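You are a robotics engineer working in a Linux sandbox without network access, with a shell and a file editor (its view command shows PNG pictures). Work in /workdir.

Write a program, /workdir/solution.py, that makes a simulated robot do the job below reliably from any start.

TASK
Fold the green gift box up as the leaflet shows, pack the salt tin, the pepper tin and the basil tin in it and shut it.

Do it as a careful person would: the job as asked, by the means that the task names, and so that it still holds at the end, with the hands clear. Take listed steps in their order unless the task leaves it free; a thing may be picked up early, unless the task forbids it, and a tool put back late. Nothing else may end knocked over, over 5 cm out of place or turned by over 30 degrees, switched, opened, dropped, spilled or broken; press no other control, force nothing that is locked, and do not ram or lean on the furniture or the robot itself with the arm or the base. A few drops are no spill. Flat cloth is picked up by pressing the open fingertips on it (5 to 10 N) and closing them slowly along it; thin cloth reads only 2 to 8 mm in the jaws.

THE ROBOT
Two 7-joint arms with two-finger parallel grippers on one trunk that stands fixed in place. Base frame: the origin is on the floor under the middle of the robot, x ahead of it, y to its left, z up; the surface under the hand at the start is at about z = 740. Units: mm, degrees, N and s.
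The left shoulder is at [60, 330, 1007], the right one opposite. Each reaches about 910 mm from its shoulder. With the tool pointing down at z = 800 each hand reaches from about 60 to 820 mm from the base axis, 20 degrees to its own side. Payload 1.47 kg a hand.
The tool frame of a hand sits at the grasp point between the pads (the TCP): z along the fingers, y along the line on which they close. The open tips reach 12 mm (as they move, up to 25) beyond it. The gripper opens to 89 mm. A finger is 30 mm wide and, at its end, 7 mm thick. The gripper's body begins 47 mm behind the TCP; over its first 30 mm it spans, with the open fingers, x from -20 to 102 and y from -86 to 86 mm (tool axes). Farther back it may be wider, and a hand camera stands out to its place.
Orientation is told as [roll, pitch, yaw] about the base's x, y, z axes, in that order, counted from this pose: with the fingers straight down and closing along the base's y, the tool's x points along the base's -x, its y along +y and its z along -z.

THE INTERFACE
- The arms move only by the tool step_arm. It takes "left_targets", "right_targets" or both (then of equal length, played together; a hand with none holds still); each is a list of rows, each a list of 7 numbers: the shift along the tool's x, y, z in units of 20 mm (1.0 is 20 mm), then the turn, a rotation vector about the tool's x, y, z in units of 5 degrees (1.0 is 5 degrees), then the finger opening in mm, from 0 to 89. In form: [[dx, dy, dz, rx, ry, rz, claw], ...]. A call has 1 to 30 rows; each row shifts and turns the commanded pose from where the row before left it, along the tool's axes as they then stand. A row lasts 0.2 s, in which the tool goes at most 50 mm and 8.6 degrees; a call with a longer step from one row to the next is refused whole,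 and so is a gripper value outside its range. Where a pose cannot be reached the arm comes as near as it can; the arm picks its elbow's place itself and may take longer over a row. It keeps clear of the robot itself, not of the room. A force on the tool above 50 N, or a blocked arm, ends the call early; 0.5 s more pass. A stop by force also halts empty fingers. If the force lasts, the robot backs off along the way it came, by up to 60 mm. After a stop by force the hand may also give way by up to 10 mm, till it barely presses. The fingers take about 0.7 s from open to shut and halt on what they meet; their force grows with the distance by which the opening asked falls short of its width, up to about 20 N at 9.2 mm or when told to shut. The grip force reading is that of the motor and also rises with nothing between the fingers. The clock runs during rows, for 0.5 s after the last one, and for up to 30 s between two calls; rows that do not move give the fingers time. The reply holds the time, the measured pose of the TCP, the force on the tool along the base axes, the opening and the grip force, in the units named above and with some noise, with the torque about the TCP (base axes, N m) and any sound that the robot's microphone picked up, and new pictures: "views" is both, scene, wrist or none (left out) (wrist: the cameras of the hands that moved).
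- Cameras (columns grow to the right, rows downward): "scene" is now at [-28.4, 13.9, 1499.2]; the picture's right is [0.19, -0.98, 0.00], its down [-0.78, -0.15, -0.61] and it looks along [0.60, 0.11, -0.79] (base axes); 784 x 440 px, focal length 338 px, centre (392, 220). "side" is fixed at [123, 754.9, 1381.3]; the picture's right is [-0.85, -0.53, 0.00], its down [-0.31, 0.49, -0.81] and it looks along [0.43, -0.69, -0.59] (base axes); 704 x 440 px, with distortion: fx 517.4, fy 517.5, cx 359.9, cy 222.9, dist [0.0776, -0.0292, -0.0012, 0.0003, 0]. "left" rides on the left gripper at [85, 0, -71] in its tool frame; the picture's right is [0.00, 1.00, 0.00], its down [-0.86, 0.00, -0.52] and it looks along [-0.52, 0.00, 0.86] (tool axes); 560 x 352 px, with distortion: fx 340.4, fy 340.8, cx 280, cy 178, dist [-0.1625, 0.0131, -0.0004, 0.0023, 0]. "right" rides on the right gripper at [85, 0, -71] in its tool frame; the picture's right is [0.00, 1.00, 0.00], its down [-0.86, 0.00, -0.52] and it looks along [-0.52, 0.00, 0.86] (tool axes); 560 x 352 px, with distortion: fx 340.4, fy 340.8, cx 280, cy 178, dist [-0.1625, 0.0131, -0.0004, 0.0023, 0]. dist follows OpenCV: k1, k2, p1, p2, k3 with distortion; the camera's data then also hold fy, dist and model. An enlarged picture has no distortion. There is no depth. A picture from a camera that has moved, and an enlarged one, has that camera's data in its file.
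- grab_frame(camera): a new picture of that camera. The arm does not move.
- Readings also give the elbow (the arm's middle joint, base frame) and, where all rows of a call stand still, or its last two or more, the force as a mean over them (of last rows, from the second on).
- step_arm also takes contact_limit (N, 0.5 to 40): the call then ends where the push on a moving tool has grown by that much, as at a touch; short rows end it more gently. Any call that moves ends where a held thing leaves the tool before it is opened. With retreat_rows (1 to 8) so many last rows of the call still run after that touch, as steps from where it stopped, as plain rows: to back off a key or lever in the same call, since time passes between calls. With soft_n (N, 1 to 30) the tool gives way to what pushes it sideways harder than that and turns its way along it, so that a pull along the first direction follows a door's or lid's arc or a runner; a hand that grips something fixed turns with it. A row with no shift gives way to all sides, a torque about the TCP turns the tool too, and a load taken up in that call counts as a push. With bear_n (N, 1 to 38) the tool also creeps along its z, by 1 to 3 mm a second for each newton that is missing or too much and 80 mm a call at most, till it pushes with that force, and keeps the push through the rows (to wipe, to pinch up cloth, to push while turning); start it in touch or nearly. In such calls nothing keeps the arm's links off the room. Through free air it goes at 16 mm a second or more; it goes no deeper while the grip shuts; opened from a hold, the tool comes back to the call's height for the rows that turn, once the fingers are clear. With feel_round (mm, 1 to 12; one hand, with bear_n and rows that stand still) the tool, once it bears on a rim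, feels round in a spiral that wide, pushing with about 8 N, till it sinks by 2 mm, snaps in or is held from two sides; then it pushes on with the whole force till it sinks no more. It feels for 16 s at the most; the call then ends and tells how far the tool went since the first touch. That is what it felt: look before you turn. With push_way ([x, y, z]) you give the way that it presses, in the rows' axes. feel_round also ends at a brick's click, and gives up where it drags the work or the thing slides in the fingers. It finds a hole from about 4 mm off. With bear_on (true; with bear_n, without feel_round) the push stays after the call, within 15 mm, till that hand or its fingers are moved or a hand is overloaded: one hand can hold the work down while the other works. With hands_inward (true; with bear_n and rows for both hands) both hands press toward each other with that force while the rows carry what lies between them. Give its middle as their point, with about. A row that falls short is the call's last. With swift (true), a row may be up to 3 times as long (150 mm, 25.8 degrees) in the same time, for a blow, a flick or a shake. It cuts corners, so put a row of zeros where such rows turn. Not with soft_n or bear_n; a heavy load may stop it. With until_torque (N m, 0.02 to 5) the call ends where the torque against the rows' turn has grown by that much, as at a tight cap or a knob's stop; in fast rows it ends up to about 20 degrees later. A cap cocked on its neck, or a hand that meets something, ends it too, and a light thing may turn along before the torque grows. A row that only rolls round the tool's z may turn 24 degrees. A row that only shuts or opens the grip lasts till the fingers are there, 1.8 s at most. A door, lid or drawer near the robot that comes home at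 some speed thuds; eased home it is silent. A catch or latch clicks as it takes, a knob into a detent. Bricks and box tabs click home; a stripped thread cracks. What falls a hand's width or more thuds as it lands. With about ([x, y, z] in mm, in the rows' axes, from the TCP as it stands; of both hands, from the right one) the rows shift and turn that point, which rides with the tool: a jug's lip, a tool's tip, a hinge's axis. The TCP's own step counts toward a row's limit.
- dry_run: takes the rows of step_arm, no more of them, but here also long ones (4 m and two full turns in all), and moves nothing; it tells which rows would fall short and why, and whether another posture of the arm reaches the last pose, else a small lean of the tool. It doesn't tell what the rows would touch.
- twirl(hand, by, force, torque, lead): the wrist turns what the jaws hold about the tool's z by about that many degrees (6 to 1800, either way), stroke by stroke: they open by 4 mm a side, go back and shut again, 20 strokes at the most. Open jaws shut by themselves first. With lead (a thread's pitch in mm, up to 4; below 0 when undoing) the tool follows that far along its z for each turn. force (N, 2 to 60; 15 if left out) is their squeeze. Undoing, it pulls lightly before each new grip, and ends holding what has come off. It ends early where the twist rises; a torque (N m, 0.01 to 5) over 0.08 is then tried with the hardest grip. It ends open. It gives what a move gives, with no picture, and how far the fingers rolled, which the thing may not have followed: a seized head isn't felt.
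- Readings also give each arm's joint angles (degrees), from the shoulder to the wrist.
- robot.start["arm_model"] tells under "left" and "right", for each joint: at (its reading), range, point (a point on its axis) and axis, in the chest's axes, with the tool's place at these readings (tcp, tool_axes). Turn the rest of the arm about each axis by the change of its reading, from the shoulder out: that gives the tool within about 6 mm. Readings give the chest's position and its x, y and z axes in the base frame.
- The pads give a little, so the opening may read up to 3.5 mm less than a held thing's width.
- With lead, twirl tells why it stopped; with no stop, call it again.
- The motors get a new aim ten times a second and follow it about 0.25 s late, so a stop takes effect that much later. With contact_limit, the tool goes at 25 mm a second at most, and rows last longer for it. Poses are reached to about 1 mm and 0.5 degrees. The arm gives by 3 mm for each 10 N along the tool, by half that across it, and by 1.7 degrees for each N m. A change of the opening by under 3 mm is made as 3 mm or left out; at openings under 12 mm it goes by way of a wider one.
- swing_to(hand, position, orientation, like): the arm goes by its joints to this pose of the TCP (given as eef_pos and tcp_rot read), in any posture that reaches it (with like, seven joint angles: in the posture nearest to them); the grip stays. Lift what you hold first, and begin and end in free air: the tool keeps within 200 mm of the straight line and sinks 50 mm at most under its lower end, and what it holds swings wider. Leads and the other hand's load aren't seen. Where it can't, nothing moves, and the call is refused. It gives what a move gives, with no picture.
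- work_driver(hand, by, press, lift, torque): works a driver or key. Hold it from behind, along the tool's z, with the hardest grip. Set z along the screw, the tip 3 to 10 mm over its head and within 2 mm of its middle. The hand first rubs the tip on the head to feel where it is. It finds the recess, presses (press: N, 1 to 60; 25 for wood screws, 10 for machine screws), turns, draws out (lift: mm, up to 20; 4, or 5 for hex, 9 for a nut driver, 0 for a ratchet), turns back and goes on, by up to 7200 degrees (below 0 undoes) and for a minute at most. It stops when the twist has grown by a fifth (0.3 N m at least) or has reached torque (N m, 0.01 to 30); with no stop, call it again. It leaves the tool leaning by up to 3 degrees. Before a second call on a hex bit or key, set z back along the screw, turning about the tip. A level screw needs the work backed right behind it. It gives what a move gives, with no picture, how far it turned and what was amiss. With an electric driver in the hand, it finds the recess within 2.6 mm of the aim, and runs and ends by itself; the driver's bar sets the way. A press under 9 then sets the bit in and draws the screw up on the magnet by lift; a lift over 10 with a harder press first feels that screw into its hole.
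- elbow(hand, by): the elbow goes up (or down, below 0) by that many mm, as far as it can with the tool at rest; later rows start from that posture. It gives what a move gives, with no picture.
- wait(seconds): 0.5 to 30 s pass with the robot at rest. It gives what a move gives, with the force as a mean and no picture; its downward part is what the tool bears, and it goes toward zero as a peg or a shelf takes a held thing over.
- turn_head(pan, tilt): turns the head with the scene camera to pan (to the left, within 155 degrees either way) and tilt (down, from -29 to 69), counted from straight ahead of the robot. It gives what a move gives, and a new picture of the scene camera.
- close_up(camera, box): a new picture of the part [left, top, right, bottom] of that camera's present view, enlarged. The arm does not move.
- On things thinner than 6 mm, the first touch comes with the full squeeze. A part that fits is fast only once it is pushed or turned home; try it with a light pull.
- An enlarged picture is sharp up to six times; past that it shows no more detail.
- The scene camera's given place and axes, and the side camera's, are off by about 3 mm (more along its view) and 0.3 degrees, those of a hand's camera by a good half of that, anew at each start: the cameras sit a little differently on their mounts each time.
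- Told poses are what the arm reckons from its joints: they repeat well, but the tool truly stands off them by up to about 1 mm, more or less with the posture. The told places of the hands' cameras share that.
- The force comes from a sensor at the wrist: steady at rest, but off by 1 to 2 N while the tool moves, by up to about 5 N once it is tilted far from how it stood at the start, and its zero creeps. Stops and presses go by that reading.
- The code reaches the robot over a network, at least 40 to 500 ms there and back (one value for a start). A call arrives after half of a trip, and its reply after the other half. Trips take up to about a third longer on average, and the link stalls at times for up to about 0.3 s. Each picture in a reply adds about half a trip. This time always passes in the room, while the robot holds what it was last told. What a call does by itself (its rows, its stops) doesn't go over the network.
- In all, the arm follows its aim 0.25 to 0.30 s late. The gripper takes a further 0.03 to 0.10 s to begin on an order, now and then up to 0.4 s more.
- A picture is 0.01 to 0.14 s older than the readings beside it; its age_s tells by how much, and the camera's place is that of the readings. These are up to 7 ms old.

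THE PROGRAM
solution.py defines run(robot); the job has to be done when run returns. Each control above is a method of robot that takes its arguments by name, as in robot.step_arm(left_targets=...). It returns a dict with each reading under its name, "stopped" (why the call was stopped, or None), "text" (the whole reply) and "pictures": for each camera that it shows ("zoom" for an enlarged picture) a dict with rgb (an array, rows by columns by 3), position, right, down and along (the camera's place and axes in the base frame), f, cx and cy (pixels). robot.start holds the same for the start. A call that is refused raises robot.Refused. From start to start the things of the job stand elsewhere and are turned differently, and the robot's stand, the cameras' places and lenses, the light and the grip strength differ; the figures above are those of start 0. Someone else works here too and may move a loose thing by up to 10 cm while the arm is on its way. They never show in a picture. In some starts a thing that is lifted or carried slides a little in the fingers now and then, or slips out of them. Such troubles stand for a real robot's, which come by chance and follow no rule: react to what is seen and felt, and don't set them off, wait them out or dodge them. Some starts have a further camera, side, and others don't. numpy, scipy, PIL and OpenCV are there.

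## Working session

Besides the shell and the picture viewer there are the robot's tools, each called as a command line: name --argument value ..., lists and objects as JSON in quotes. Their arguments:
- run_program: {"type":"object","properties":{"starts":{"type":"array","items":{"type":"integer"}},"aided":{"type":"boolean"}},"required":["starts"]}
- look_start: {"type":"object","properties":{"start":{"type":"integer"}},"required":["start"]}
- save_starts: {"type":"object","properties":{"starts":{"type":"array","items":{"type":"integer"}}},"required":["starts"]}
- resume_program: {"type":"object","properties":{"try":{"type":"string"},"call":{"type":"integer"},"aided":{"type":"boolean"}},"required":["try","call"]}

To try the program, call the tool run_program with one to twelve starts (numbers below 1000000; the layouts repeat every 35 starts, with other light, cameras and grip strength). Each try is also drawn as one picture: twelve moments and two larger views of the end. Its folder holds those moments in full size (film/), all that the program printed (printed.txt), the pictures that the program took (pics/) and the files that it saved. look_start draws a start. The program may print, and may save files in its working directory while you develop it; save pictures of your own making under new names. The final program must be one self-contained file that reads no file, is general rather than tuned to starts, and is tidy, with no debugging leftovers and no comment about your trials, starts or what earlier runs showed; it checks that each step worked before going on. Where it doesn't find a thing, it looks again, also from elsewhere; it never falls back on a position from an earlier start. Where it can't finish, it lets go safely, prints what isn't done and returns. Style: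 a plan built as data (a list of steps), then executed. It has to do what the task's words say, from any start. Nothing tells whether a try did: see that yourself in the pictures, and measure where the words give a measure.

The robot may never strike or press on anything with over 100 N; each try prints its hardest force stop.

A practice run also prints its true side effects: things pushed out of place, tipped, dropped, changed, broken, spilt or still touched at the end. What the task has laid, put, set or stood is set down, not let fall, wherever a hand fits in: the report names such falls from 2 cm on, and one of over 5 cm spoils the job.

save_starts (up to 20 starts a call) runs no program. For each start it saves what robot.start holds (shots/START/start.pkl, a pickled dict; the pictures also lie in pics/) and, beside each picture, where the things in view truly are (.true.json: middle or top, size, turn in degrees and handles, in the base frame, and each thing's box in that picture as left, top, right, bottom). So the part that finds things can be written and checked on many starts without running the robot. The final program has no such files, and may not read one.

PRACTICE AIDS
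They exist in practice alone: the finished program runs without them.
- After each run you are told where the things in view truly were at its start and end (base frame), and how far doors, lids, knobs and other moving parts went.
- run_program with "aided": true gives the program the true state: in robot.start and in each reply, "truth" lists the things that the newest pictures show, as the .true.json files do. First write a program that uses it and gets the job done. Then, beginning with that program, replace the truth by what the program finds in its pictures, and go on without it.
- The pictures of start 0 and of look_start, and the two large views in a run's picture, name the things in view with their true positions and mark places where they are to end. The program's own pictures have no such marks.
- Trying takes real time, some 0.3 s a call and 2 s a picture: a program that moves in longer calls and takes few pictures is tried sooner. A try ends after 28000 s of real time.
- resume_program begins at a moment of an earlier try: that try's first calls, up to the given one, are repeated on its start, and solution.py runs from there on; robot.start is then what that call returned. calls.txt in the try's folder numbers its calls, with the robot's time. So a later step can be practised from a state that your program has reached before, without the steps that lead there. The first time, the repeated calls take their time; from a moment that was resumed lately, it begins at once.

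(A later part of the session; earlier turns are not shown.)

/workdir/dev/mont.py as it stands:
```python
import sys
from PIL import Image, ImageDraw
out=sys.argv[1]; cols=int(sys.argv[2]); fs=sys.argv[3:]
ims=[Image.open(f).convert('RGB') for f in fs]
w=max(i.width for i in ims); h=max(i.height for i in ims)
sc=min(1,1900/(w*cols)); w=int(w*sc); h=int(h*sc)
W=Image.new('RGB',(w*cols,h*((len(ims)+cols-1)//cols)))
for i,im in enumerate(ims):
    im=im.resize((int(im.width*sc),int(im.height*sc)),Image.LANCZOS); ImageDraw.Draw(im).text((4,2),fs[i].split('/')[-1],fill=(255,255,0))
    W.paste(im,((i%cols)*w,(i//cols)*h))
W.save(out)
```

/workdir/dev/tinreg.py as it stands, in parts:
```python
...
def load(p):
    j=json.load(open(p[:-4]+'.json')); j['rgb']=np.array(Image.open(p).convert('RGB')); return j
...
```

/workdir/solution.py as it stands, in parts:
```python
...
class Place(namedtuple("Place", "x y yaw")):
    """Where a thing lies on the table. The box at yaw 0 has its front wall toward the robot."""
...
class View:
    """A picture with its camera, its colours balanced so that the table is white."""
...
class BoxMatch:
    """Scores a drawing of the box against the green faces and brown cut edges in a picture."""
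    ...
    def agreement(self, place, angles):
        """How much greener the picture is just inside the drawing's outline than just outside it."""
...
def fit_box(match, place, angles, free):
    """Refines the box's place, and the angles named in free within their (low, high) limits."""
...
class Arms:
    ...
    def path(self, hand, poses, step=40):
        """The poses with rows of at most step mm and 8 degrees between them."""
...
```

```bash
cd /workdir && sed -n 1200,1746p solution.py
```

```text
    arms.check_hold(RIGHT, ONE_CARD)
    arms.release(RIGHT, 70, 87)


def fold_ear(job, hand, wall, first_top):
    """Sweeps an ear inward with the shut fingers; the back one is reached from under the wing."""
    arms, side, name = job.arms, job.side(hand), f"{hand} {wall} ear"
    toward, stand = (1, job.angles["back"]) if wall == "back" else (-1, 90)
    up, inward = vec(0, toward * cos(stand), sin(stand)), vec(0, -toward * sin(stand), cos(stand))

    def pose_at(angle):
        along, facing = X * cos(angle) + inward * sin(angle), inward * cos(angle) - X * sin(angle)
        u, v, _ = vec(85, toward * 54, 0) + up * 20 + along * 36 - facing * CARD / 2
        axes = (side.lean(30, np.interp(angle, (20, 50), (50, 35)), -22) if wall == "back"
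                else side.lean(90, 8, np.interp(angle, (0, 90, 130), (-12, 0, 8))))
        return side.pose((u, v, 20), axes, facing=facing)

    start, aside = (-25, side.way(60, 0, 30)) if wall == "back" else (-48, 0)
    arms.approach(hand, pose_at(start).moved(aside), 170)
    arms.bend(hand, pose_at, start, job.top_angle(name, first_top, 88), 70)
    arms.shift(hand, side.way(30, 0, 0))
    arms.shift(hand, side.way(50, 0, 90))


EAR_RANGE = (78, 100)


def fold_ears(job, hand):
    hold_front(job, OTHER[hand])
    for wall, first_top in (("back", 156), ("front", 148)):
        if job.angles[f"{hand} {wall} ear"] < EAR_RANGE[0]:
            fold_ear(job, hand, wall, first_top)
    job.arms.rest(hand)
    job.arms.release(OTHER[hand], 30, 75)


# ---------------------------------------------------------------- the double side walls

SIDE_HINGE = vec(88.3, 0, CARD / 2)


def side_finger(side, point, facing, lean, gap, back=0):
    """The upper finger's leading edge at a point, the hand leant outward and toward the robot."""
    upper, shaft = vec(-cos(lean), 0, sin(lean)), vec(sin(lean), 0, cos(lean))
    tip = point - upper * (gap / 2 + 6.5 * (upper @ facing > 0)) + shaft * 16 * sin(back) + Y * (4 + 0.7 * back)
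    return side.pose(tip, side.lean(0, lean) @ turn_about(Y, -back), gap)


def lifting(side, angle):
    """Shut fingers under the far end of the whole side, which stands at an angle."""
    along, inward = vec(cos(angle), 0, sin(angle)), vec(-sin(angle), 0, cos(angle))
    end = SIDE_HINGE + along * 131 - inward * CARD / 2
    tip = end - 27 * (vec(sin(45), 0, cos(45)) if angle < 45 else along)
    return side_finger(side, tip, inward, np.interp(angle, (45, 80), (45, 60)), 0)


def curling(side, angle):
    """One finger keeps the outer wall upright while the other turns the inner wall in by angle."""
    top = np.interp(angle, (0, 80), (0, 66))
    along, inward = vec(-sin(angle), 0, cos(angle)), vec(-cos(angle), 0, -sin(angle))
    tip = (SIDE_HINGE + Z * 63 + vec(-sin(top), 0, cos(top)) * 6.9
           + along * np.interp(angle, (90, 170), (36, 46)) - inward * CARD / 2)
    lean = min(60, 90 - angle / 2)
    gap = (89.6 - tip[0]) / cos(lean) if angle >= 60 else 70
    return side_finger(side, tip, inward, lean, gap, np.interp(angle, (10, 80), (0, 30)))


def straddling(side, u):
    """Wide open fingers about a creased side that has sprung back, the lower one at u."""
    return side_finger(side, vec(u - 62.2, 0, 100), -Z, 45, 88, 30)


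def wall_grip(side, gap=0, height=22):
    return side.pose((85, 25, height), side.lean(0, 0, -30), gap)


def hold_wall(job, hand):
    job.arms.take(hand, wall_grip(job.side(hand)), 30, 75, 200, DOUBLE_WALL)


def raise_side(job, hand, held_at):
    """Stands a side up. To get under a flat one, the other hand, holding at held_at, tilts the box."""
    arms, side, holder = job.arms, job.side(hand), OTHER[hand]
    if job.angles[f"{hand} outer"] > 35:
        arms.approach(hand, straddling(side, 140).moved(side.way(40, 0, 40)), 200)
        arms.move(hand, straddling(side, 140), straddling(side, 90), curling(side, 100), step=15)
        return
    start = min(max(15, job.angles[f"{hand} outer"] - 10), 20)
    arms.approach(hand, lifting(side, start).moved(side.way(25, 0, 8)), 140)
    arms.move(holder, *[held_at(Side(holder, rolled(job.place, holder, roll, 89))) for roll in (3, 6, 9, 11)])
    arms.move(hand, lifting(side, start), step=15)
    arms.move(holder, *[held_at(Side(holder, rolled(job.place, holder, roll, 89))) for roll in (8, 4, 0)])
    arms.move(hand, *[lifting(side, angle) for angle in span(20, 90, 5)])
    arms.move(hand, *[curling(side, angle) for angle in (0, 0, *span(0, 100, 10))], step=10)


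def curl(job, hand, start, end):
    job.arms.move(hand, *[curling(job.side(hand), angle) for angle in span(start, end, 8)], step=10)


def leave_sprung(job, hand):
    side = job.side(hand)
    job.arms.move(hand, straddling(side, 90), straddling(side, 140), step=20)
    job.arms.shift(hand, side.way(50, 0, 60))


def crease_side(job, hand):
    """Creases a side's three folds, so that it stays up and can be taken again from above."""
    hold_front(job, OTHER[hand])
    raise_side(job, hand, front_grip)
    curl(job, hand, 100, 168)
    job.arms.wait(3)
    curl(job, hand, 168, 100)
    leave_sprung(job, hand)
    job.angles.update({f"{hand} outer": 50, f"{hand} top": 50, f"{hand} inner": 45})
    job.arms.rest(hand)
    job.arms.release(OTHER[hand], 30, 75)


def press_home(job, hand):
    """Curls the inner wall in and presses the double wall down till both its tabs have clicked.

    The palm sets the tabs on the floor, a squeeze slides them to their slots, and as the fingers
    loosen again the whole push goes into them.
    """
    arms, side = job.arms, job.side(hand)
    for push in (30, 34, 37):
        wanted = arms.clicks + 2
        curl(job, hand, 100, 172)
        if arms.gap(hand) < 3 * DOUBLE_WALL[1]:
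            arms.move(hand, *[wall_grip(side, 14, 25)] * 2, step=4)
            for force, gap, rows in ((15, 14, 8), (4, 14, 3), (4, 4, 4), (push, 4, 5), (push, 14, 7)):
                arms.press(hand, force, gap, rows)
            arms.move(hand, wall_grip(side, 14), step=4)
        if arms.clicks >= wanted:
            break
        curl(job, hand, 172, 100)
    else:
        leave_sprung(job, hand)
        raise Trouble(f"the {hand} wall's tabs did not click")
    arms.release(hand, 26, 100)
    home = ["front", "back"] + [name for name in PANELS if name.startswith(hand) and "wing" not in name]
    job.angles.update(dict.fromkeys(home, 90))
    job.loose -= set(home)
    job.latched.add(hand)


def latch_first_side(job, hand):
    """Creases a side and latches it while the other hand holds a wing.

    The back wall leans out at first, so that its ear stands up and makes the inner crease take
    most of the bend; then it is set upright, and the side closes over the ear.
    """
    arms, holder = job.arms, OTHER[hand]
    centre_box(job)
    hold_wing(job, holder)
    wall, lid = min(job.angles["back"], 76), job.angles["lid"]
    arms.move(holder, upright_grip(job.side(holder), wall, lid), step=8)
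    raise_side(job, hand, lambda side: upright_grip(side, wall, lid))
    curl(job, hand, 100, 165)
    curl(job, hand, 165, 100)
    arms.move(holder, upright_grip(job.side(holder), 91, 2), step=5)
    arms.check_hold(holder, ONE_CARD)
    press_home(job, hand)
    arms.rest(hand)
    arms.release(holder, 70, 87)


def latch_second_side(job, hand):
    centre_box(job)
    hold_wall(job, OTHER[hand])
    raise_side(job, hand, wall_grip)
    press_home(job, hand)
    job.arms.rest(hand)
    job.arms.release(OTHER[hand], 26, 100)


def bend_lid_back(job, hand):
    """Bends the lid back, out of the way of the hands."""
    arms = job.arms
    centre_box(job)
    side = job.side(hand)
    hold_wall(job, OTHER[hand])
    hold_wing(job, hand)
    top = job.top_angle("lid", -40, -16)
    arms.bend(hand, lambda lid: upright_grip(side, 90, lid), job.angles["lid"], top, -16, dwell=3)
    arms.release(hand, 60, 87)
    arms.rest(hand)
    arms.release(OTHER[hand], 26, 100)


# ---------------------------------------------------------------- the lid's flaps

LID_HINGE = vec(0, 52.5, 64)


def lid_axes(angle):
    """Along the lid and its inward normal, at an angle that is 0 upright and 90 shut."""
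    return vec(0, -sin(angle), cos(angle)), vec(0, -cos(angle), -sin(angle))


def tuck_grip(side, lid, tuck, out):
    """The grip on the tuck flap from its free edge, the fingertips out mm from its crease."""
    along, flap = lid_axes(lid)[0], lid_axes(lid + tuck)[0]
    return side.pose(LID_HINGE + X * 25 + along * 105 + flap * out, side.tool(-flap - X * tan(22), -X))


def fold_wing(job, hand):
    """Sweeps a wing inward with level fingers while the other hand holds the lid by its top."""
    arms, holder, lid = job.arms, OTHER[hand], job.angles["lid"]
    centre_box(job)
    side = job.side(hand)
    along, inward = lid_axes(lid)

    def pose_at(angle):
        flap, facing = X * cos(angle) + inward * sin(angle), inward * cos(angle) - X * sin(angle)
        tip = LID_HINGE + X * 77 + along * 60 + flap * 38 - facing * CARD / 2
        return side.pose(tip, side.tool(-X, along), facing=facing)

    arms.take(holder, tuck_grip(job.side(holder), lid, 0, -6), 50, 82, 0)
    arms.approach(hand, pose_at(-22).moved(side.way(50, 0, 0)), 230)
    arms.bend(hand, pose_at, -22, job.top_angle(f"{hand} wing", 149, 90), 70)
    arms.shift(hand, side.way(70, 0, 0))
    arms.rest(hand)
    arms.release(holder, 40, 82)


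def fold_tuck(job, hand):
    arms, holder = job.arms, OTHER[hand]
    centre_box(job)
    side, other, lid, start = job.side(hand), job.side(holder), job.angles["lid"], job.angles["tuck"]
    top = min(job.top_angle("tuck", 118, 62), 130)

    def pose_at(angle):
        return tuck_grip(side, np.interp(angle, (max(start, 30), top), (lid, 93 - top)), angle, 20)

    arms.hold_down(holder, other.pose((85.5, -10, 65.6), other.lean(20, 35), facing=-Z), 18, 160)
    arms.take(hand, pose_at(start), 50, 55, 250)
    arms.bend(hand, pose_at, start, top, 65, dwell=3)
    arms.release(hand, 40, 55)
    job.angles["tuck"] = 60
    arms.rest(hand)
    arms.shift(holder, Z * 25, step=6)


# ---------------------------------------------------------------- packing

PITCH = 12


def packing_pose(side, tip, gap, yaw=0):
    """The hand as it holds a tin over or in the box, pitched away from the lid."""
    return side.pose(tip, turn_about(Z, yaw) @ side.lean(0, 0, -PITCH), 40).opened(gap)


def handy(job, hand, tin):
    """Whether a tin can be gripped where it is so that it hangs level over the box."""
    place = job.tins[tin]
    grip = tin_grip(hand, place, PITCH)
    return (isinstance(place, FlatTin) and not cramped(job, tin) and norm(from_shoulder(hand, place)) < 710
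            and job.arms.reaches(hand, grip.backed(100), grip))


def fetch_tin(job, hand, tin):
    """Lifts a tin for packing; one that is not handy is first laid on a free spot."""
    busy = job.place.points([(u, v, 0) for u in span(-235, 235, 25) for v in span(-250, 300, 25)])
    for _ in range(3):
        if handy(job, hand, tin):
            sight_tin(job, hand, tin, PITCH)
            if handy(job, hand, tin):
                lift_tin(job.arms, hand, job.tins[tin], PITCH)
                return
        park_tin(job, tin, busy)
    raise Trouble(f"the {tin} tin cannot be gripped")


def pack_tin(job, tin, slot):
    """Sets a tin down in the box at u = slot; the hand has room only near the middle."""
    arms = job.arms
    centre_box(job)
    job.find_tins([name for name in TINS if name not in job.packed])
    hand = nearer_hand(job.tins[tin])
    fetch_tin(job, hand, tin)
    side, u = job.side(hand), SIGN[hand] * slot
    over_wall = [packing_pose(side, tip, 28)
                 for tip in ((BESIDE_BOX, 15, 84), (210, -17, 84), (52, -17, 84), (u, -10, 80))]
    down = [packing_pose(side, tip, 28) for tip in ((u, -1, 54), (u, 2, 29))]
    outward = BESIDE_BOX - SIGN[hand] * job.place.local(job.tins[tin].origin)[0]
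    arms.move(hand, arms.aim[hand].moved(side.way(max(outward, 0), 0, 0)), over_wall[0])
    check_tin_held(arms, hand)
    arms.move(hand, *over_wall[1:], step=25)
    check_tin_held(arms, hand)
    if arms.move(hand, *down, step=5, contact_limit=6):
        home = tin_grip(hand, job.tins[tin], PITCH)
        arms.move(hand, *over_wall[::-1], home.moved(Z * 50), step=25)
        set_down(arms, hand, home, 60)
        raise Trouble(f"the {tin} tin met something on its way in")
    set_down(arms, hand, packing_pose(side, (u, 2, 9), 28), 44)
    arms.move(hand, *[pose.opened(44) for pose in (down[0], *over_wall[::-1])], step=25)


def look_inside(job, tins):
    """Looks straight down into the open box, and notes the tins that lie in it as (u, v, yaw)."""
    job.look()
    job.arms.move(RIGHT, Pose(job.place.points((36, -10, 245)), job.side(RIGHT).lean(90, 31), 89))
    view = job.hand_view(RIGHT)
    job.arms.rest(RIGHT)
    for tin in tins:
        rough = spot_tin(view, tin, job.place, (86, 58), CARD)
        if rough:
            flat = fit_tin(view, tin, rough, CARD, rolls=(0, 180)) or rough
            top = flat.points(level_grid(span(-18, 18, 2), span(-33, 33, 2), CARD + TIN_SIZE[2]))
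            on_edge = view.sample(view.green(), top).mean() > 0.25
            u, v, _ = job.place.local((rough if on_edge else flat).origin)
            job.packed[tin] = u, v, wrap(flat.yaw - job.place.yaw, 180)


def tin_packed(job, tin, _):
    look_inside(job, [*job.packed, tin])
    return tin in job.packed


def lies_at(job, tin, slot, slant):
    u, v, yaw = job.packed[tin]
    return abs(u - slot) < 6 and v > -7 and abs(yaw) < slant


def slide_tin(job, tin, slot, slant):
    """Drags a packed tin to u = slot.

    One that has fallen in at more than that slant, or leans on the front wall, goes to the
    middle first, where it is gripped and set down square.
    """
    if lies_at(job, tin, slot, slant):
        return
    centre_box(job)
    u, v, yaw = job.packed[tin]
    askew = abs(yaw) >= slant or v < -22
    way = vec(slot / 8 if askew else slot, 3, 0) - (u, v, 0)
    hand = RIGHT if u + way[0] / 2 > 0 else LEFT
    arms, side, u = job.arms, job.side(hand), SIGN[hand] * u
    if askew and abs(u) < 14:
        lower_onto(arms, hand, packing_pose(side, (u, np.clip(v, -8, 6), 7), 58, np.clip(yaw, -25, 25)))
        arms.move(hand, *[arms.aim[hand].moved(Z * 2).opened(gap) for gap in (58, 50, 42, 28, 28)])
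        arms.shift(hand, Z * 10, step=5)
        set_down(arms, hand, packing_pose(side, (SIGN[hand] * slot / 4, 6, 9), 28), 44)
        arms.move(hand, arms.aim[hand].backed(90))
    else:
        top = (u - np.clip(u / 5, 0, 10), np.clip(-16, v - 24, v), CARD + TIN_SIZE[2])
        drag_tin(arms, hand, side.pose(top, side.lean(0, -8, -20), facing=-Z), job.place.axes @ way)


def tin_slid(job, tin, slot, slant):
    look_inside(job, list(job.packed))
    return lies_at(job, tin, slot, slant)


# ---------------------------------------------------------------- shutting

def lid_fingers(side, lid, radius, lean=0, gap=89):
    """One finger on the lid's back, radius from its crease, and the other toward the robot."""
    along, inward = lid_axes(lid)
    tip = LID_HINGE - X * 20 + along * radius + inward * 0.5 - vec(0, cos(lean), sin(lean)) * gap / 2
    return side.pose(tip, side.lean(90, 0, -lean), gap)


def lid_pinch(side, lid, tuck):
    """The fingers squeezing the lid and its tuck flap toward each other like a V."""
    (along, inward), (flap, under) = lid_axes(lid), lid_axes(lid + tuck)
    across = along * (105 - 72) + flap * 40 - (under + inward) * 0.5
    return lid_fingers(side, lid, 72, np.degrees(np.arctan2(-across[2], -across[1])), norm(across))


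def shut_lid(job, hand):
    """Tips the lid forward, bends the tuck flap in behind the front wall, and presses the lid home.

    The other hand's fingertip keeps the box from sliding, first in front of it, then behind it.
    """
    arms, helper = job.arms, OTHER[hand]
    centre_box(job)
    side, other = job.side(hand), job.side(helper)
    front_stop = other.pose((62, -55.3, 54), other.lean(65, 62, -30), facing=Y)
    back_stop = other.pose((50, 54, 35), other.lean(115, 55, 35), facing=-Y)

    def off(stop, u, v):
        return stop.moved(other.way(u, v, u / 9))

    def tipping(lid):
        return lid_fingers(side, lid, np.interp(lid, (-30, 0, 50), (104, 94, 72)), np.interp(lid, (30, 55), (0, -12)))

    start = min(job.angles["lid"] - 14, 40)
    arms.approach(helper, off(front_stop, 60, -25), 150)
    arms.move(helper, off(front_stop, 0, -25), front_stop, step=12)
    arms.approach(hand, tipping(start), 250)
    arms.move(hand, *map(tipping, span(start, 55, 5)), step=12)
    arms.move(helper, off(front_stop, 0, -25), off(front_stop, 90, -35), off(back_stop, 90, 20), off(back_stop, 0, 20))
    arms.move(helper, back_stop, step=8)
    arms.move(hand, *[lid_fingers(side, 55 - 6 * t, 72, -12 - 6 * t, 89 - 23 * t) for t in np.linspace(0, 1, 9)])
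    arms.move(hand, *[lid_pinch(side, 49, tuck) for tuck in (*span(61, 122, 7), 122)], step=12)
    arms.move(hand, *[lid_pinch(side, lid, min(122, 183 - lid)) for lid in (52, 55, 58, 61, 64, 67, 67)], step=12)
    arms.move(hand, *[lid_fingers(side, 67, 72, 36 * (1 - t), 42 + 28 * t) for t in np.linspace(0, 1, 10)])
    arms.move(hand, *[lid_fingers(side, lid, 76, gap=70) for lid in span(68, 91, 2)], step=12)
    arms.wait(3)
    arms.move(hand, *[lid_fingers(side, lid, 76, gap=70) for lid in (88, 84, 78, 70, 60)], step=12)
    job.angles.update({"lid": 90, "tuck": 90})
    arms.move(helper, off(back_stop, 0, 20), off(back_stop, 90, 20))


def open_lid(job, hand):
    """Sweeps a half shut lid open with level fingers, from under its tuck flap or rubbing on its face."""
    arms, holder = job.arms, OTHER[hand]
    side, other = job.side(hand), job.side(holder)

    def pose_at(lid):
        along, inward = lid_axes(lid)
        tip = LID_HINGE + X * 61 + along * 99.5 + inward * 11
        return side.pose(tip, side.lean(0, 62, -15), facing=lid_axes(lid + 115)[1])

    if job.angles["lid"] > 0:
        arms.hold_down(holder, other.pose((87, -45, 65.6), other.lean(0, 55), facing=-Z), 22, 160)
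        arms.approach(hand, pose_at(76).moved(side.way(60, -15, 0)), 120)
        arms.move(hand, pose_at(76).moved(side.way(0, -15, 0)), pose_at(76), step=8)
        arms.bend(hand, pose_at, 76, -42, -16, dwell=3)
        arms.shift(hand, side.way(70, 0, 10), step=10)
        job.angles.update(lid=-16, tuck=65)
        arms.rest(hand)
        arms.shift(holder, Z * 25, step=6)


# ---------------------------------------------------------------- the plan

Step = namedtuple("Step", "name action check arguments before_retry", defaults=[(), ()])
TRIES = 5


def stands(ranges):
    """A check that looks whether each named crease stands within its (low, high) angles."""
    def check(job, *_):
        job.look(ranges)
        return all(low <= job.angles[name] <= high for name, (low, high) in ranges.items())
    return check


def ears_stand(job, hand):
    return stands({f"{hand} {wall} ear": EAR_RANGE for wall in ("front", "back")})(job)


def side_creased(job, hand):
    job.look([f"{hand} {part}" for part in ("outer", "top", "inner")])
    return job.angles[f"{hand} outer"] > 35


def side_latched(job, hand):
    if hand in job.latched:
        job.look(["lid"])
    else:
        side_creased(job, hand)
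    return hand in job.latched


def packing(tin, slot):
    return Step(f"pack the {tin} tin", pack_tin, tin_packed, (tin, slot))


def sliding(tin, slot, slant=29):
    return Step(f"slide the {tin} tin to {slot} mm from the middle", slide_tin, tin_slid, (tin, slot, slant))


MAKE_ROOM = Step("move tins out of the way", make_room, room_made)
GATHER = [sliding("basil", 0), sliding("pepper", 41), sliding("salt", -41)]
REOPEN = Step("open the lid again", open_lid, stands({"lid": (-45, 0)}), (RIGHT,))
PLAN = [
    Step("find the blank and the tins", survey, lambda job: len(job.tins) == len(TINS)),
    MAKE_ROOM,
    Step("turn the blank square", shift_blank, blank_placed, ("flat",), (MAKE_ROOM,)),
    Step("check the head camera against the hands'", calibrate, lambda job: job.calibrated),
    Step("pull the blank to the edge", shift_blank, blank_placed, ("edge",), (MAKE_ROOM,)),
    Step("fold the front wall up", fold_front, stands({"front": (76, 105)})),
    Step("fold the back wall up", fold_back, stands({"back": (72, 100), "lid": (-45, 45)})),
    Step("fold the left ears in", fold_ears, ears_stand, (LEFT,)),
    Step("fold the right ears in", fold_ears, ears_stand, (RIGHT,)),
    Step("fold the right side up", crease_side, side_creased, (RIGHT,)),
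    Step("fold the left side up and latch it", latch_first_side, side_latched, (LEFT,)),
    Step("open the lid wide", bend_lid_back, stands({"lid": (-30, -8)}), (RIGHT,)),
    Step("latch the right side", latch_second_side, side_latched, (RIGHT,)),
    Step("fold the lid's right wing", fold_wing, stands({"right wing": (85, 110)}), (RIGHT,)),
    Step("fold the lid's left wing", fold_wing, stands({"left wing": (85, 110)}), (LEFT,)),
    Step("fold the tuck flap", fold_tuck, stands({"tuck": (50, 90), "lid": (-45, 0)}), (RIGHT,)),
    packing("salt", -25),
    sliding("salt", -55, slant=8),
    packing("pepper", 25),
    sliding("pepper", 55, slant=8),
    packing("basil", 0),
    *GATHER,
    Step("shut the lid", shut_lid, stands({"lid": (86, 100), "tuck": (-10, 90)}), (LEFT,), (REOPEN, *GATHER)),
]


def let_go(arms):
    """Sets down or lets go of whatever is held, and draws the hands back along their fingers."""
    for hand in HANDS:
        arms.aim[hand] = aim = arms.measured(hand, arms.aim[hand].gap)
        holding = arms.gap(hand) > aim.gap + ONE_CARD[0]
        if holding and arms.gap(hand) > DOUBLE_WALL[1]:
            arms.shift(hand, Z * (TABLE_Z + 20 - aim.point[2]), contact_limit=3, loose=True)
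        if holding:
            arms.grip(hand, arms.opening[hand])
    for hand in HANDS:
        if arms.aim[hand].point[2] < TABLE_Z + 260:
            arms.move(hand, arms.aim[hand].backed(85), step=15, loose=True)


def worked(job, step):
    """Takes the hands clear and checks a step; None where that cannot be seen."""
    for _ in range(2):
        try:
            job.arms.rest(*HANDS)
            return step.check(job, *step.arguments)
        except Trouble as trouble:
            print(f"Could not check '{step.name}': {trouble}")
    return None


def carry_out(job, step):
    """Does a step, and again from what is then seen, till its check holds."""
    for attempt in range(TRIES):
        if attempt and not all(carry_out(job, repair) for repair in step.before_retry):
            break
        try:
            step.action(job, *step.arguments)
        except Trouble as trouble:
            print(f"Trouble in '{step.name}': {trouble}")
            with contextlib.suppress(Trouble):
                let_go(job.arms)
        outcome = worked(job, step)
        if outcome is None or outcome:
            return bool(outcome)
    return False


def run(robot):
    job = Job(robot)
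    for number, step in enumerate(PLAN):
        if not carry_out(job, step):
            print("Not done: " + "; ".join(left.name for left in PLAN[number:]))
            return
    print("The box is folded, packed and shut.")
```

```bash
cd /workdir && head -3 runs/105_start167/calls.txt; grep -n -v "step_arm$" runs/105_start167/calls.txt | sed -n '150,230p' | cut -c1-120 | awk '{printf "%s | ", $0} END {print ""}'; echo; ls runs/105_start167/pics/*.png | sort -V | xargs -n1 basename | tr '\n' ' '; echo; echo; ls runs/105_start34/pics/*.png | sort -V | xargs -n1 basename | tr '\n' ' '; echo; grep -v "step_arm$" runs/105_start34/calls.txt | tail -90 | awk '{printf "%s | ", $0} END {print ""}'
```

```text
1 2.4 s step_arm
2 6.3 s swing_to
3 8.7 s step_arm
519:519 1214.0 s close_up | 521:521 1218.5 s wait | 522:522 1219.0 s grab_frame | 525:525 1224.1 s swing_to | 537:537 1250.4 s swing_to | 538:538 1250.8 s close_up | 540:540 1255.5 s wait | 541:541 1255.9 s grab_frame | 544:544 1260.9 s swing_to | 545:545 1262.3 s close_up | 546:546 1262.9 s close_up | 547:547 1264.6 s dry_run | 550:550 1270.0 s wait | 551:551 1270.4 s grab_frame | 552:552 1272.0 s dry_run | 556:556 1279.0 s wait | 568:568 1307.4 s swing_to | 569:569 1307.8 s close_up | 571:571 1313.2 s wait | 572:572 1313.6 s grab_frame | 575:575 1319.4 s swing_to | 576:576 1321.3 s close_up | 578:578 1325.8 s wait | 579:579 1326.2 s grab_frame | 582:582 1331.2 s swing_to | 594:594 1358.8 s swing_to | 595:595 1359.2 s close_up | 597:597 1363.8 s wait | 598:598 1364.2 s grab_frame | 601:601 1369.4 s swing_to | 613:613 1397.0 s swing_to | 614:614 1397.4 s close_up | 616:616 1402.0 s wait | 617:617 1402.4 s grab_frame | 620:620 1407.4 s swing_to | 635:635 1452.0 s wait | 640:640 1462.2 s swing_to | 643:643 1468.9 s swing_to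 | 644:644 1469.3 s close_up | 

000_left.png 000_right.png 000_scene.png 000_side.png 007_scene.png 008_zoom.png 009_zoom.png 010_zoom.png 011_zoom.png 012_zoom.png 013_zoom.png 015_zoom.png 020_left.png 040_right.png 063_zoom.png 064_zoom.png 065_zoom.png 066_zoom.png 067_zoom.png 095_zoom.png 096_zoom.png 097_zoom.png 098_zoom.png 099_zoom.png 100_zoom.png 122_zoom.png 126_left.png 130_left.png 139_right.png 143_right.png 148_zoom.png 149_zoom.png 163_zoom.png 183_zoom.png 220_zoom.png 253_zoom.png 286_zoom.png 315_zoom.png 352_zoom.png 377_zoom.png 406_zoom.png 426_zoom.png 446_zoom.png 468_zoom.png 469_zoom.png 470_zoom.png 471_zoom.png 472_zoom.png 477_left.png 490_zoom.png 494_right.png 498_zoom.png 499_zoom.png 500_zoom.png 501_zoom.png 506_left.png 524_zoom.png 528_right.png 544_zoom.png 547_right.png 551_zoom.png 552_zoom.png 553_zoom.png 558_right.png 577_zoom.png 580_right.png 597_zoom.png 600_right.png 604_zoom.png 605_zoom.png 610_right.png 628_zoom.png 632_right.png 636_zoom.png 639_right.png 655_zoom.png 658_right.png 675_zoom.png 678_right.png 706_zoom.png 

000_left.png 000_right.png 000_scene.png 000_side.png 008_scene.png 009_zoom.png 010_zoom.png 011_zoom.png 012_zoom.png 013_zoom.png 014_zoom.png 016_zoom.png 021_right.png 041_zoom.png 042_zoom.png 043_zoom.png 044_zoom.png 046_zoom.png 065_zoom.png 068_left.png 074_left.png 082_right.png 087_right.png 092_zoom.png 093_zoom.png 110_zoom.png 131_zoom.png 170_zoom.png 203_zoom.png 236_zoom.png 266_zoom.png 304_zoom.png 330_zoom.png 358_zoom.png 379_zoom.png 399_zoom.png 421_zoom.png 422_zoom.png 423_zoom.png 424_zoom.png 425_zoom.png 430_left.png 449_zoom.png 452_right.png 469_zoom.png 472_right.png 476_zoom.png 477_zoom.png 478_zoom.png 483_right.png 502_zoom.png 505_right.png 521_zoom.png 524_right.png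 528_zoom.png 530_zoom.png 535_right.png 555_zoom.png 556_zoom.png 557_zoom.png 561_right.png 576_zoom.png 577_zoom.png 578_zoom.png 583_right.png 602_zoom.png 605_right.png 609_zoom.png 612_right.png 629_zoom.png 632_right.png 648_zoom.png 651_right.png 678_zoom.png 
347 850.0 s close_up | 355 868.4 s wait | 357 876.6 s wait | 363 888.3 s swing_to | 367 896.7 s swing_to | 368 897.1 s close_up | 369 898.7 s close_up | 370 899.3 s close_up | 371 900.8 s close_up | 372 902.2 s close_up | 373 903.7 s dry_run | 376 908.1 s wait | 377 908.5 s grab_frame | 378 910.0 s dry_run | 382 917.6 s wait | 394 945.0 s swing_to | 395 945.4 s close_up | 397 950.0 s wait | 398 950.4 s grab_frame | 401 955.7 s swing_to | 413 981.7 s swing_to | 414 982.1 s close_up | 416 986.8 s wait | 417 987.2 s grab_frame | 420 992.4 s swing_to | 421 993.3 s close_up | 422 993.9 s close_up | 423 995.5 s close_up | 424 997.1 s dry_run | 427 1002.3 s wait | 428 1002.8 s grab_frame | 429 1004.2 s dry_run | 433 1011.1 s wait | 445 1039.9 s swing_to | 446 1040.3 s close_up | 448 1045.0 s wait | 449 1045.4 s grab_frame | 452 1050.6 s swing_to | 464 1077.2 s swing_to | 465 1077.6 s close_up | 467 1082.3 s wait | 468 1082.7 s grab_frame | 471 1087.8 s swing_to | 472 1089.0 s close_up | 473 1089.6 s close_up | 474 1091.0 s dry_run | 477 1097.6 s wait | 478 1098.0 s grab_frame | 479 1099.5 s dry_run | 483 1106.4 s wait | 497 1142.2 s swing_to | 498 1142.7 s close_up | 499 1144.5 s close_up | 500 1145.3 s close_up | 502 1150.9 s wait | 503 1151.3 s grab_frame | 506 1158.6 s swing_to | 511 1169.6 s wait | 517 1181.1 s swing_to | 518 1181.5 s close_up | 519 1182.8 s close_up | 520 1183.5 s close_up | 521 1184.9 s dry_run | 524 1192.1 s wait | 525 1192.5 s grab_frame | 526 1194.0 s dry_run | 530 1201.0 s wait | 542 1232.0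 s swing_to | 543 1232.4 s close_up | 545 1237.2 s wait | 546 1237.6 s grab_frame | 549 1242.8 s swing_to | 550 1244.7 s close_up | 552 1249.5 s wait | 553 1249.9 s grab_frame | 556 1255.0 s swing_to | 568 1281.1 s swing_to | 569 1281.5 s close_up | 571 1286.4 s wait | 572 1286.9 s grab_frame | 575 1292.1 s swing_to | 587 1318.1 s swing_to | 588 1318.5 s close_up | 590 1323.2 s wait | 591 1323.7 s grab_frame | 594 1328.7 s swing_to | 608 1372.7 s wait | 613 1383.6 s swing_to | 616 1390.9 s swing_to | 617 1391.3 s close_up | 
```

```bash
cd /workdir && p=runs/105_start167/pics; python3 dev/mont.py /tmp/v/t167.png 4 $p/468_zoom.png $p/469_zoom.png $p/470_zoom.png $p/477_left.png $p/490_zoom.png $p/499_zoom.png $p/500_zoom.png $p/506_left.png $p/528_right.png $p/678_right.png; sed -n 425,475p runs/105_start167/calls.txt | awk '{printf "%s | ", $0} END {print ""}'; p=runs/105_start34/pics; python3 dev/mont.py /tmp/v/t34.png 4 $p/524_right.png $p/528_zoom.png $p/535_right.png $p/555_zoom.png $p/557_zoom.png $p/561_right.png $p/576_zoom.png $p/577_zoom.png $p/583_right.png $p/605_right.png $p/651_right.png; sed -n 477,518p runs/105_start34/calls.txt | awk '{printf "%s | ", $0} END {print ""}'
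```

```text
425 1046.1 s step_arm | 426 1048.1 s step_arm | 427 1049.5 s wait | 428 1051.1 s step_arm | 429 1052.9 s step_arm | 430 1054.1 s step_arm | 431 1056.2 s step_arm | 432 1057.8 s step_arm | 433 1060.2 s step_arm | 434 1061.4 s swing_to | 435 1061.8 s close_up | 436 1065.8 s step_arm | 437 1067.2 s wait | 438 1067.6 s grab_frame | 439 1069.2 s step_arm | 440 1071.7 s step_arm | 441 1072.9 s swing_to | 442 1073.3 s close_up | 443 1074.0 s close_up | 444 1075.5 s close_up | 445 1077.0 s close_up | 446 1078.5 s dry_run | 447 1081.2 s step_arm | 448 1082.6 s step_arm | 449 1084.0 s wait | 450 1084.5 s grab_frame | 451 1085.9 s dry_run | 452 1087.2 s step_arm | 453 1089.4 s step_arm | 454 1091.4 s step_arm | 455 1092.8 s wait | 456 1094.4 s step_arm | 457 1096.0 s step_arm | 458 1099.4 s step_arm | 459 1102.8 s step_arm | 460 1103.9 s step_arm | 461 1106.7 s step_arm | 462 1108.3 s step_arm | 463 1109.8 s step_arm | 464 1113.8 s step_arm | 465 1115.9 s step_arm | 466 1118.3 s step_arm | 467 1119.5 s swing_to | 468 1119.9 s close_up | 469 1123.1 s step_arm | 470 1124.5 s wait | 471 1124.9 s grab_frame | 472 1126.5 s step_arm | 473 1129.7 s step_arm | 474 1130.9 s swing_to | 475 1134.3 s step_arm | 
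477 1097.6 s wait | 478 1098.0 s grab_frame | 479 1099.5 s dry_run | 480 1100.8 s step_arm | 481 1103.0 s step_arm | 482 1105.0 s step_arm | 483 1106.4 s wait | 484 1107.9 s step_arm | 485 1112.9 s step_arm | 486 1116.5 s step_arm | 487 1118.3 s step_arm | 488 1125.3 s step_arm | 489 1126.9 s step_arm | 490 1128.3 s step_arm | 491 1129.9 s step_arm | 492 1131.9 s step_arm | 493 1133.5 s step_arm | 494 1135.6 s step_arm | 495 1137.5 s step_arm | 496 1141.1 s step_arm | 497 1142.2 s swing_to | 498 1142.7 s close_up | 499 1144.5 s close_up | 500 1145.3 s close_up | 501 1149.5 s step_arm | 502 1150.9 s wait | 503 1151.3 s grab_frame | 504 1153.4 s step_arm | 505 1157.4 s step_arm | 506 1158.6 s swing_to | 507 1161.8 s step_arm | 508 1163.1 s step_arm | 509 1166.2 s step_arm | 510 1168.2 s step_arm | 511 1169.6 s wait | 512 1172.1 s step_arm | 513 1174.1 s step_arm | 514 1175.5 s step_arm | 515 1177.2 s step_arm | 516 1179.9 s step_arm | 517 1181.1 s swing_to | 518 1181.5 s close_up | 
```

View /tmp/v/t167.png

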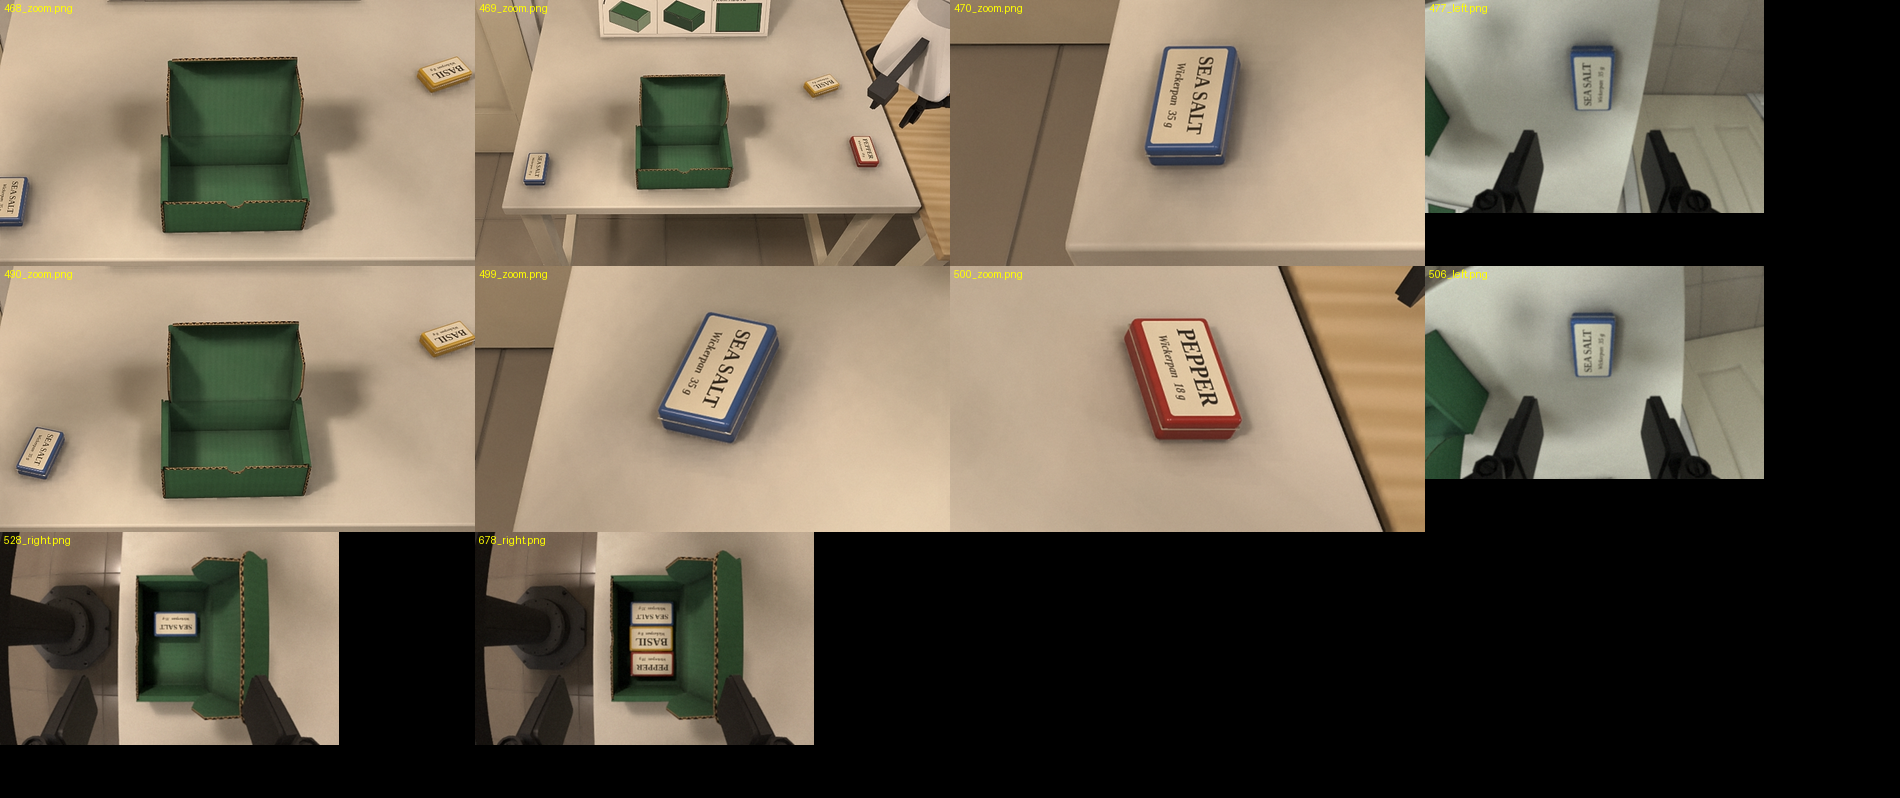

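View /tmp/v/t34.png

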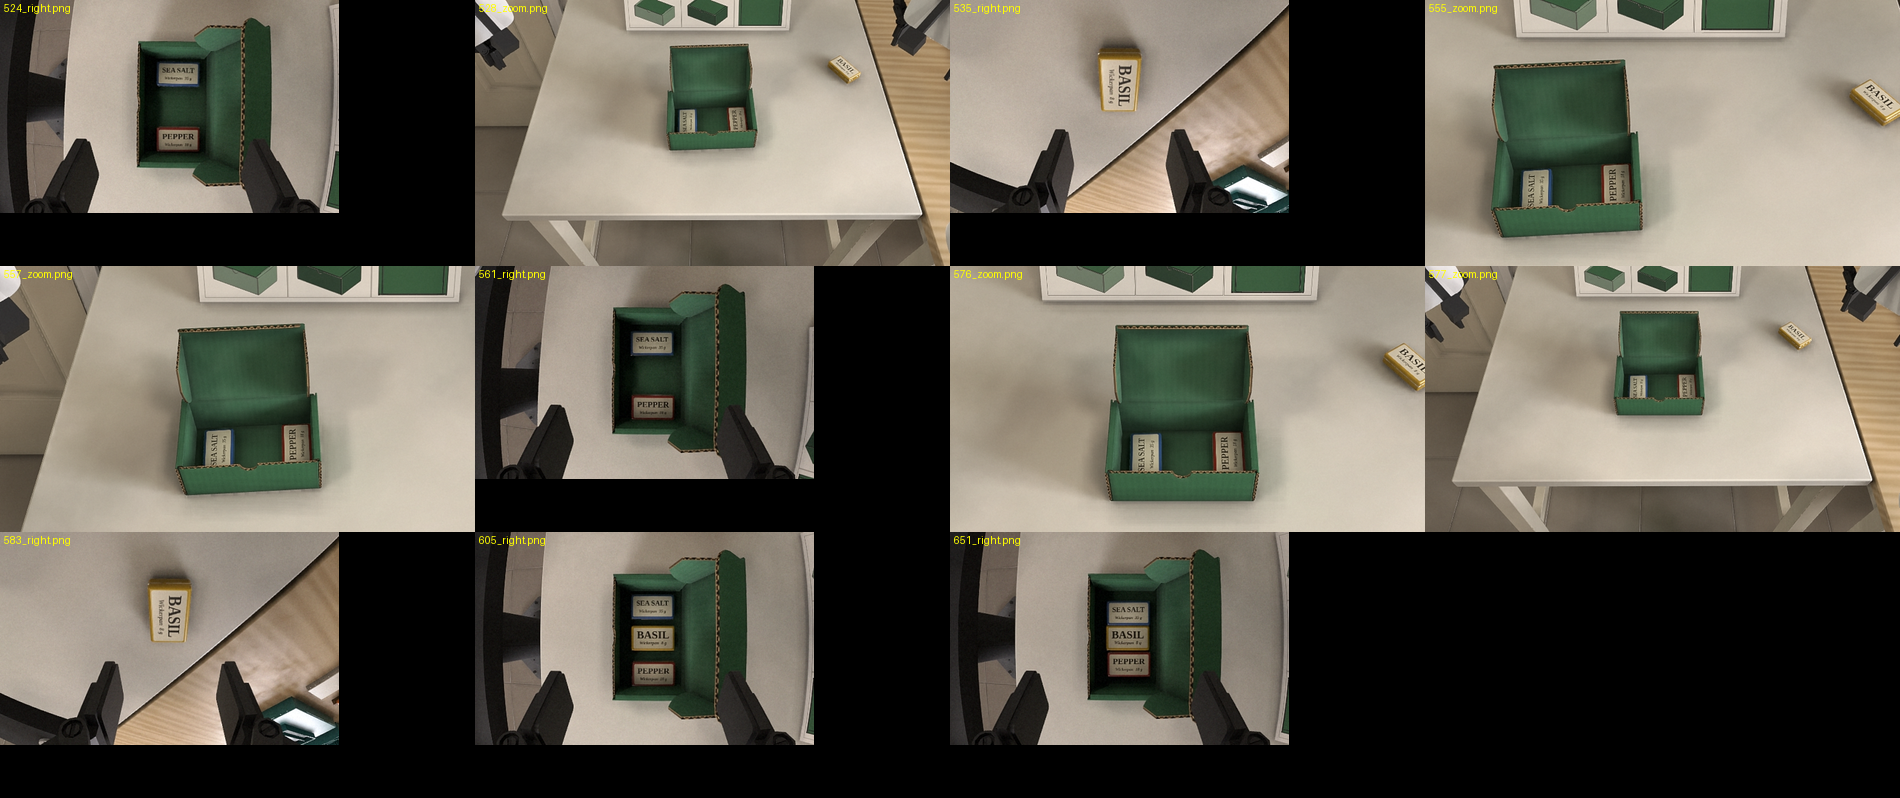

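```bash
cd /workdir && cat > /tmp/v/m34.py <<'EOF'
import sys, json, numpy as np
sys.path.insert(0,'/workdir')
from PIL import Image
import solution as S
def view(run,n):
    d=json.load(open(f'runs/{run}/pics/{n}.json')); d['rgb']=np.array(Image.open(f'runs/{run}/pics/{n}.png').convert('RGB'))
    return S.View(d)
ang=dict.fromkeys(S.PANELS,90.0); ang.update(floor=0,lid=-16,tuck=60)
for n in ('521_zoom','557_zoom','576_zoom'):
    v=view('105_start34',n)
    best=None
    for y in (0,50,100):
        m=S.BoxMatch(v); p,a=S.fit_box(m,S.Place(485,y,0),ang,{'lid':(-45,10),'tuck':(40,90)})
        s=m.agreement(p,a)
        if best is None or s>best[0]: best=(s,p,a['lid'],a['tuck'])
    print(n,np.round(best[0],2),np.round(best[1],1),np.round(best[2:],1))
EOF
python3 /tmp/v/m34.py; python3 - <<'EOF'
L=[l.split() for l in open('/workdir/runs/105_start34/calls.txt')]
t={int(l[0]):(float(l[1]),l[3]) for l in L}
for a,b in ((483,497),(530,542)):
    print([(i,round(t[i][0]-t[i-1][0],1)) for i in range(a+1,b+1)])
EOF
ls runs/105_start34/film runs/105_start185/film | tr '\n' ' '; ls runs/105_start185/pics/*.png | sort -V | xargs -n1 basename | tr '\n' ' '; grep -v step_arm runs/105_start185/calls.txt | awk '$2>480 && $2<830 {printf "%s | ", $0} END {print ""}'
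```

```text
521_zoom 0.94 [486.2  -1.2   2.3] [-15.  60.]
557_zoom 0.9 [485.2 109.1   3.3] [-14.2  60. ]
576_zoom 0.95 [ 4.852e+02  2.600e+00 -1.000e-01] [-14.5  60. ]
[(484, 1.5), (485, 5.0), (486, 3.6), (487, 1.8), (488, 7.0), (489, 1.6), (490, 1.4), (491, 1.6), (492, 2.0), (493, 1.6), (494, 2.1), (495, 1.9), (496, 3.6), (497, 1.1)]
[(531, 1.5), (532, 5.7), (533, 3.8), (534, 3.4), (535, 1.1), (536, 2.3), (537, 1.7), (538, 1.6), (539, 4.3), (540, 2.0), (541, 2.4), (542, 1.2)]
runs/105_start185/film: 00_0s.png 01_35s.png 02_89s.png 03_133s.png 04_201s.png 05_284s.png 06_451s.png 07_620s.png 08_765s.png 09_903s.png 10_1111s.png 11_1251s.png  runs/105_start34/film: 00_0s.png 01_44s.png 02_81s.png 03_134s.png 04_196s.png 05_324s.png 06_469s.png 07_681s.png 08_797s.png 09_982s.png 10_1149s.png 11_1392s.png 000_left.png 000_right.png 000_scene.png 000_side.png 009_scene.png 010_zoom.png 011_zoom.png 012_zoom.png 013_zoom.png 014_zoom.png 015_zoom.png 016_zoom.png 021_right.png 040_zoom.png 041_zoom.png 042_zoom.png 043_zoom.png 044_zoom.png 074_zoom.png 075_zoom.png 076_zoom.png 077_zoom.png 078_zoom.png 079_zoom.png 102_zoom.png 106_left.png 111_left.png 118_right.png 122_right.png 127_zoom.png 128_zoom.png 142_zoom.png 163_zoom.png 200_zoom.png 233_zoom.png 266_zoom.png 295_zoom.png 332_zoom.png 357_zoom.png 385_zoom.png 413_zoom.png 433_zoom.png 453_zoom.png 475_zoom.png 476_zoom.png 477_zoom.png 478_zoom.png 479_zoom.png 484_left.png 503_zoom.png 506_right.png 522_zoom.png 526_right.png 530_zoom.png 531_zoom.png 532_zoom.png 537_right.png 555_zoom.png 558_right.png 575_zoom.png 578_right.png 582_zoom.png 583_zoom.png 588_right.png 607_zoom.png 610_right.png 614_zoom.png 617_right.png 633_zoom.png 636_right.png 653_zoom.png 656_right.png 683_zoom.png 213 498.7 s wait | 219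 507.8 s swing_to | 224 515.0 s swing_to | 225 515.1 s close_up | 230 525.4 s wait | 240 548.2 s wait | 246 563.0 s swing_to | 251 570.4 s swing_to | 252 570.5 s close_up | 257 583.5 s wait | 281 632.5 s swing_to | 286 640.5 s swing_to | 287 640.6 s close_up | 292 652.6 s wait | 297 663.2 s wait | 299 668.9 s wait | 305 678.5 s swing_to | 310 685.8 s swing_to | 311 685.9 s close_up | 316 697.1 s wait | 333 733.1 s swing_to | 336 737.5 s swing_to | 337 737.6 s close_up | 342 749.2 s wait | 358 779.5 s swing_to | 363 786.8 s swing_to | 364 786.9 s close_up | 368 797.3 s wait | 372 816.7 s wait | 377 825.9 s swing_to | 
```

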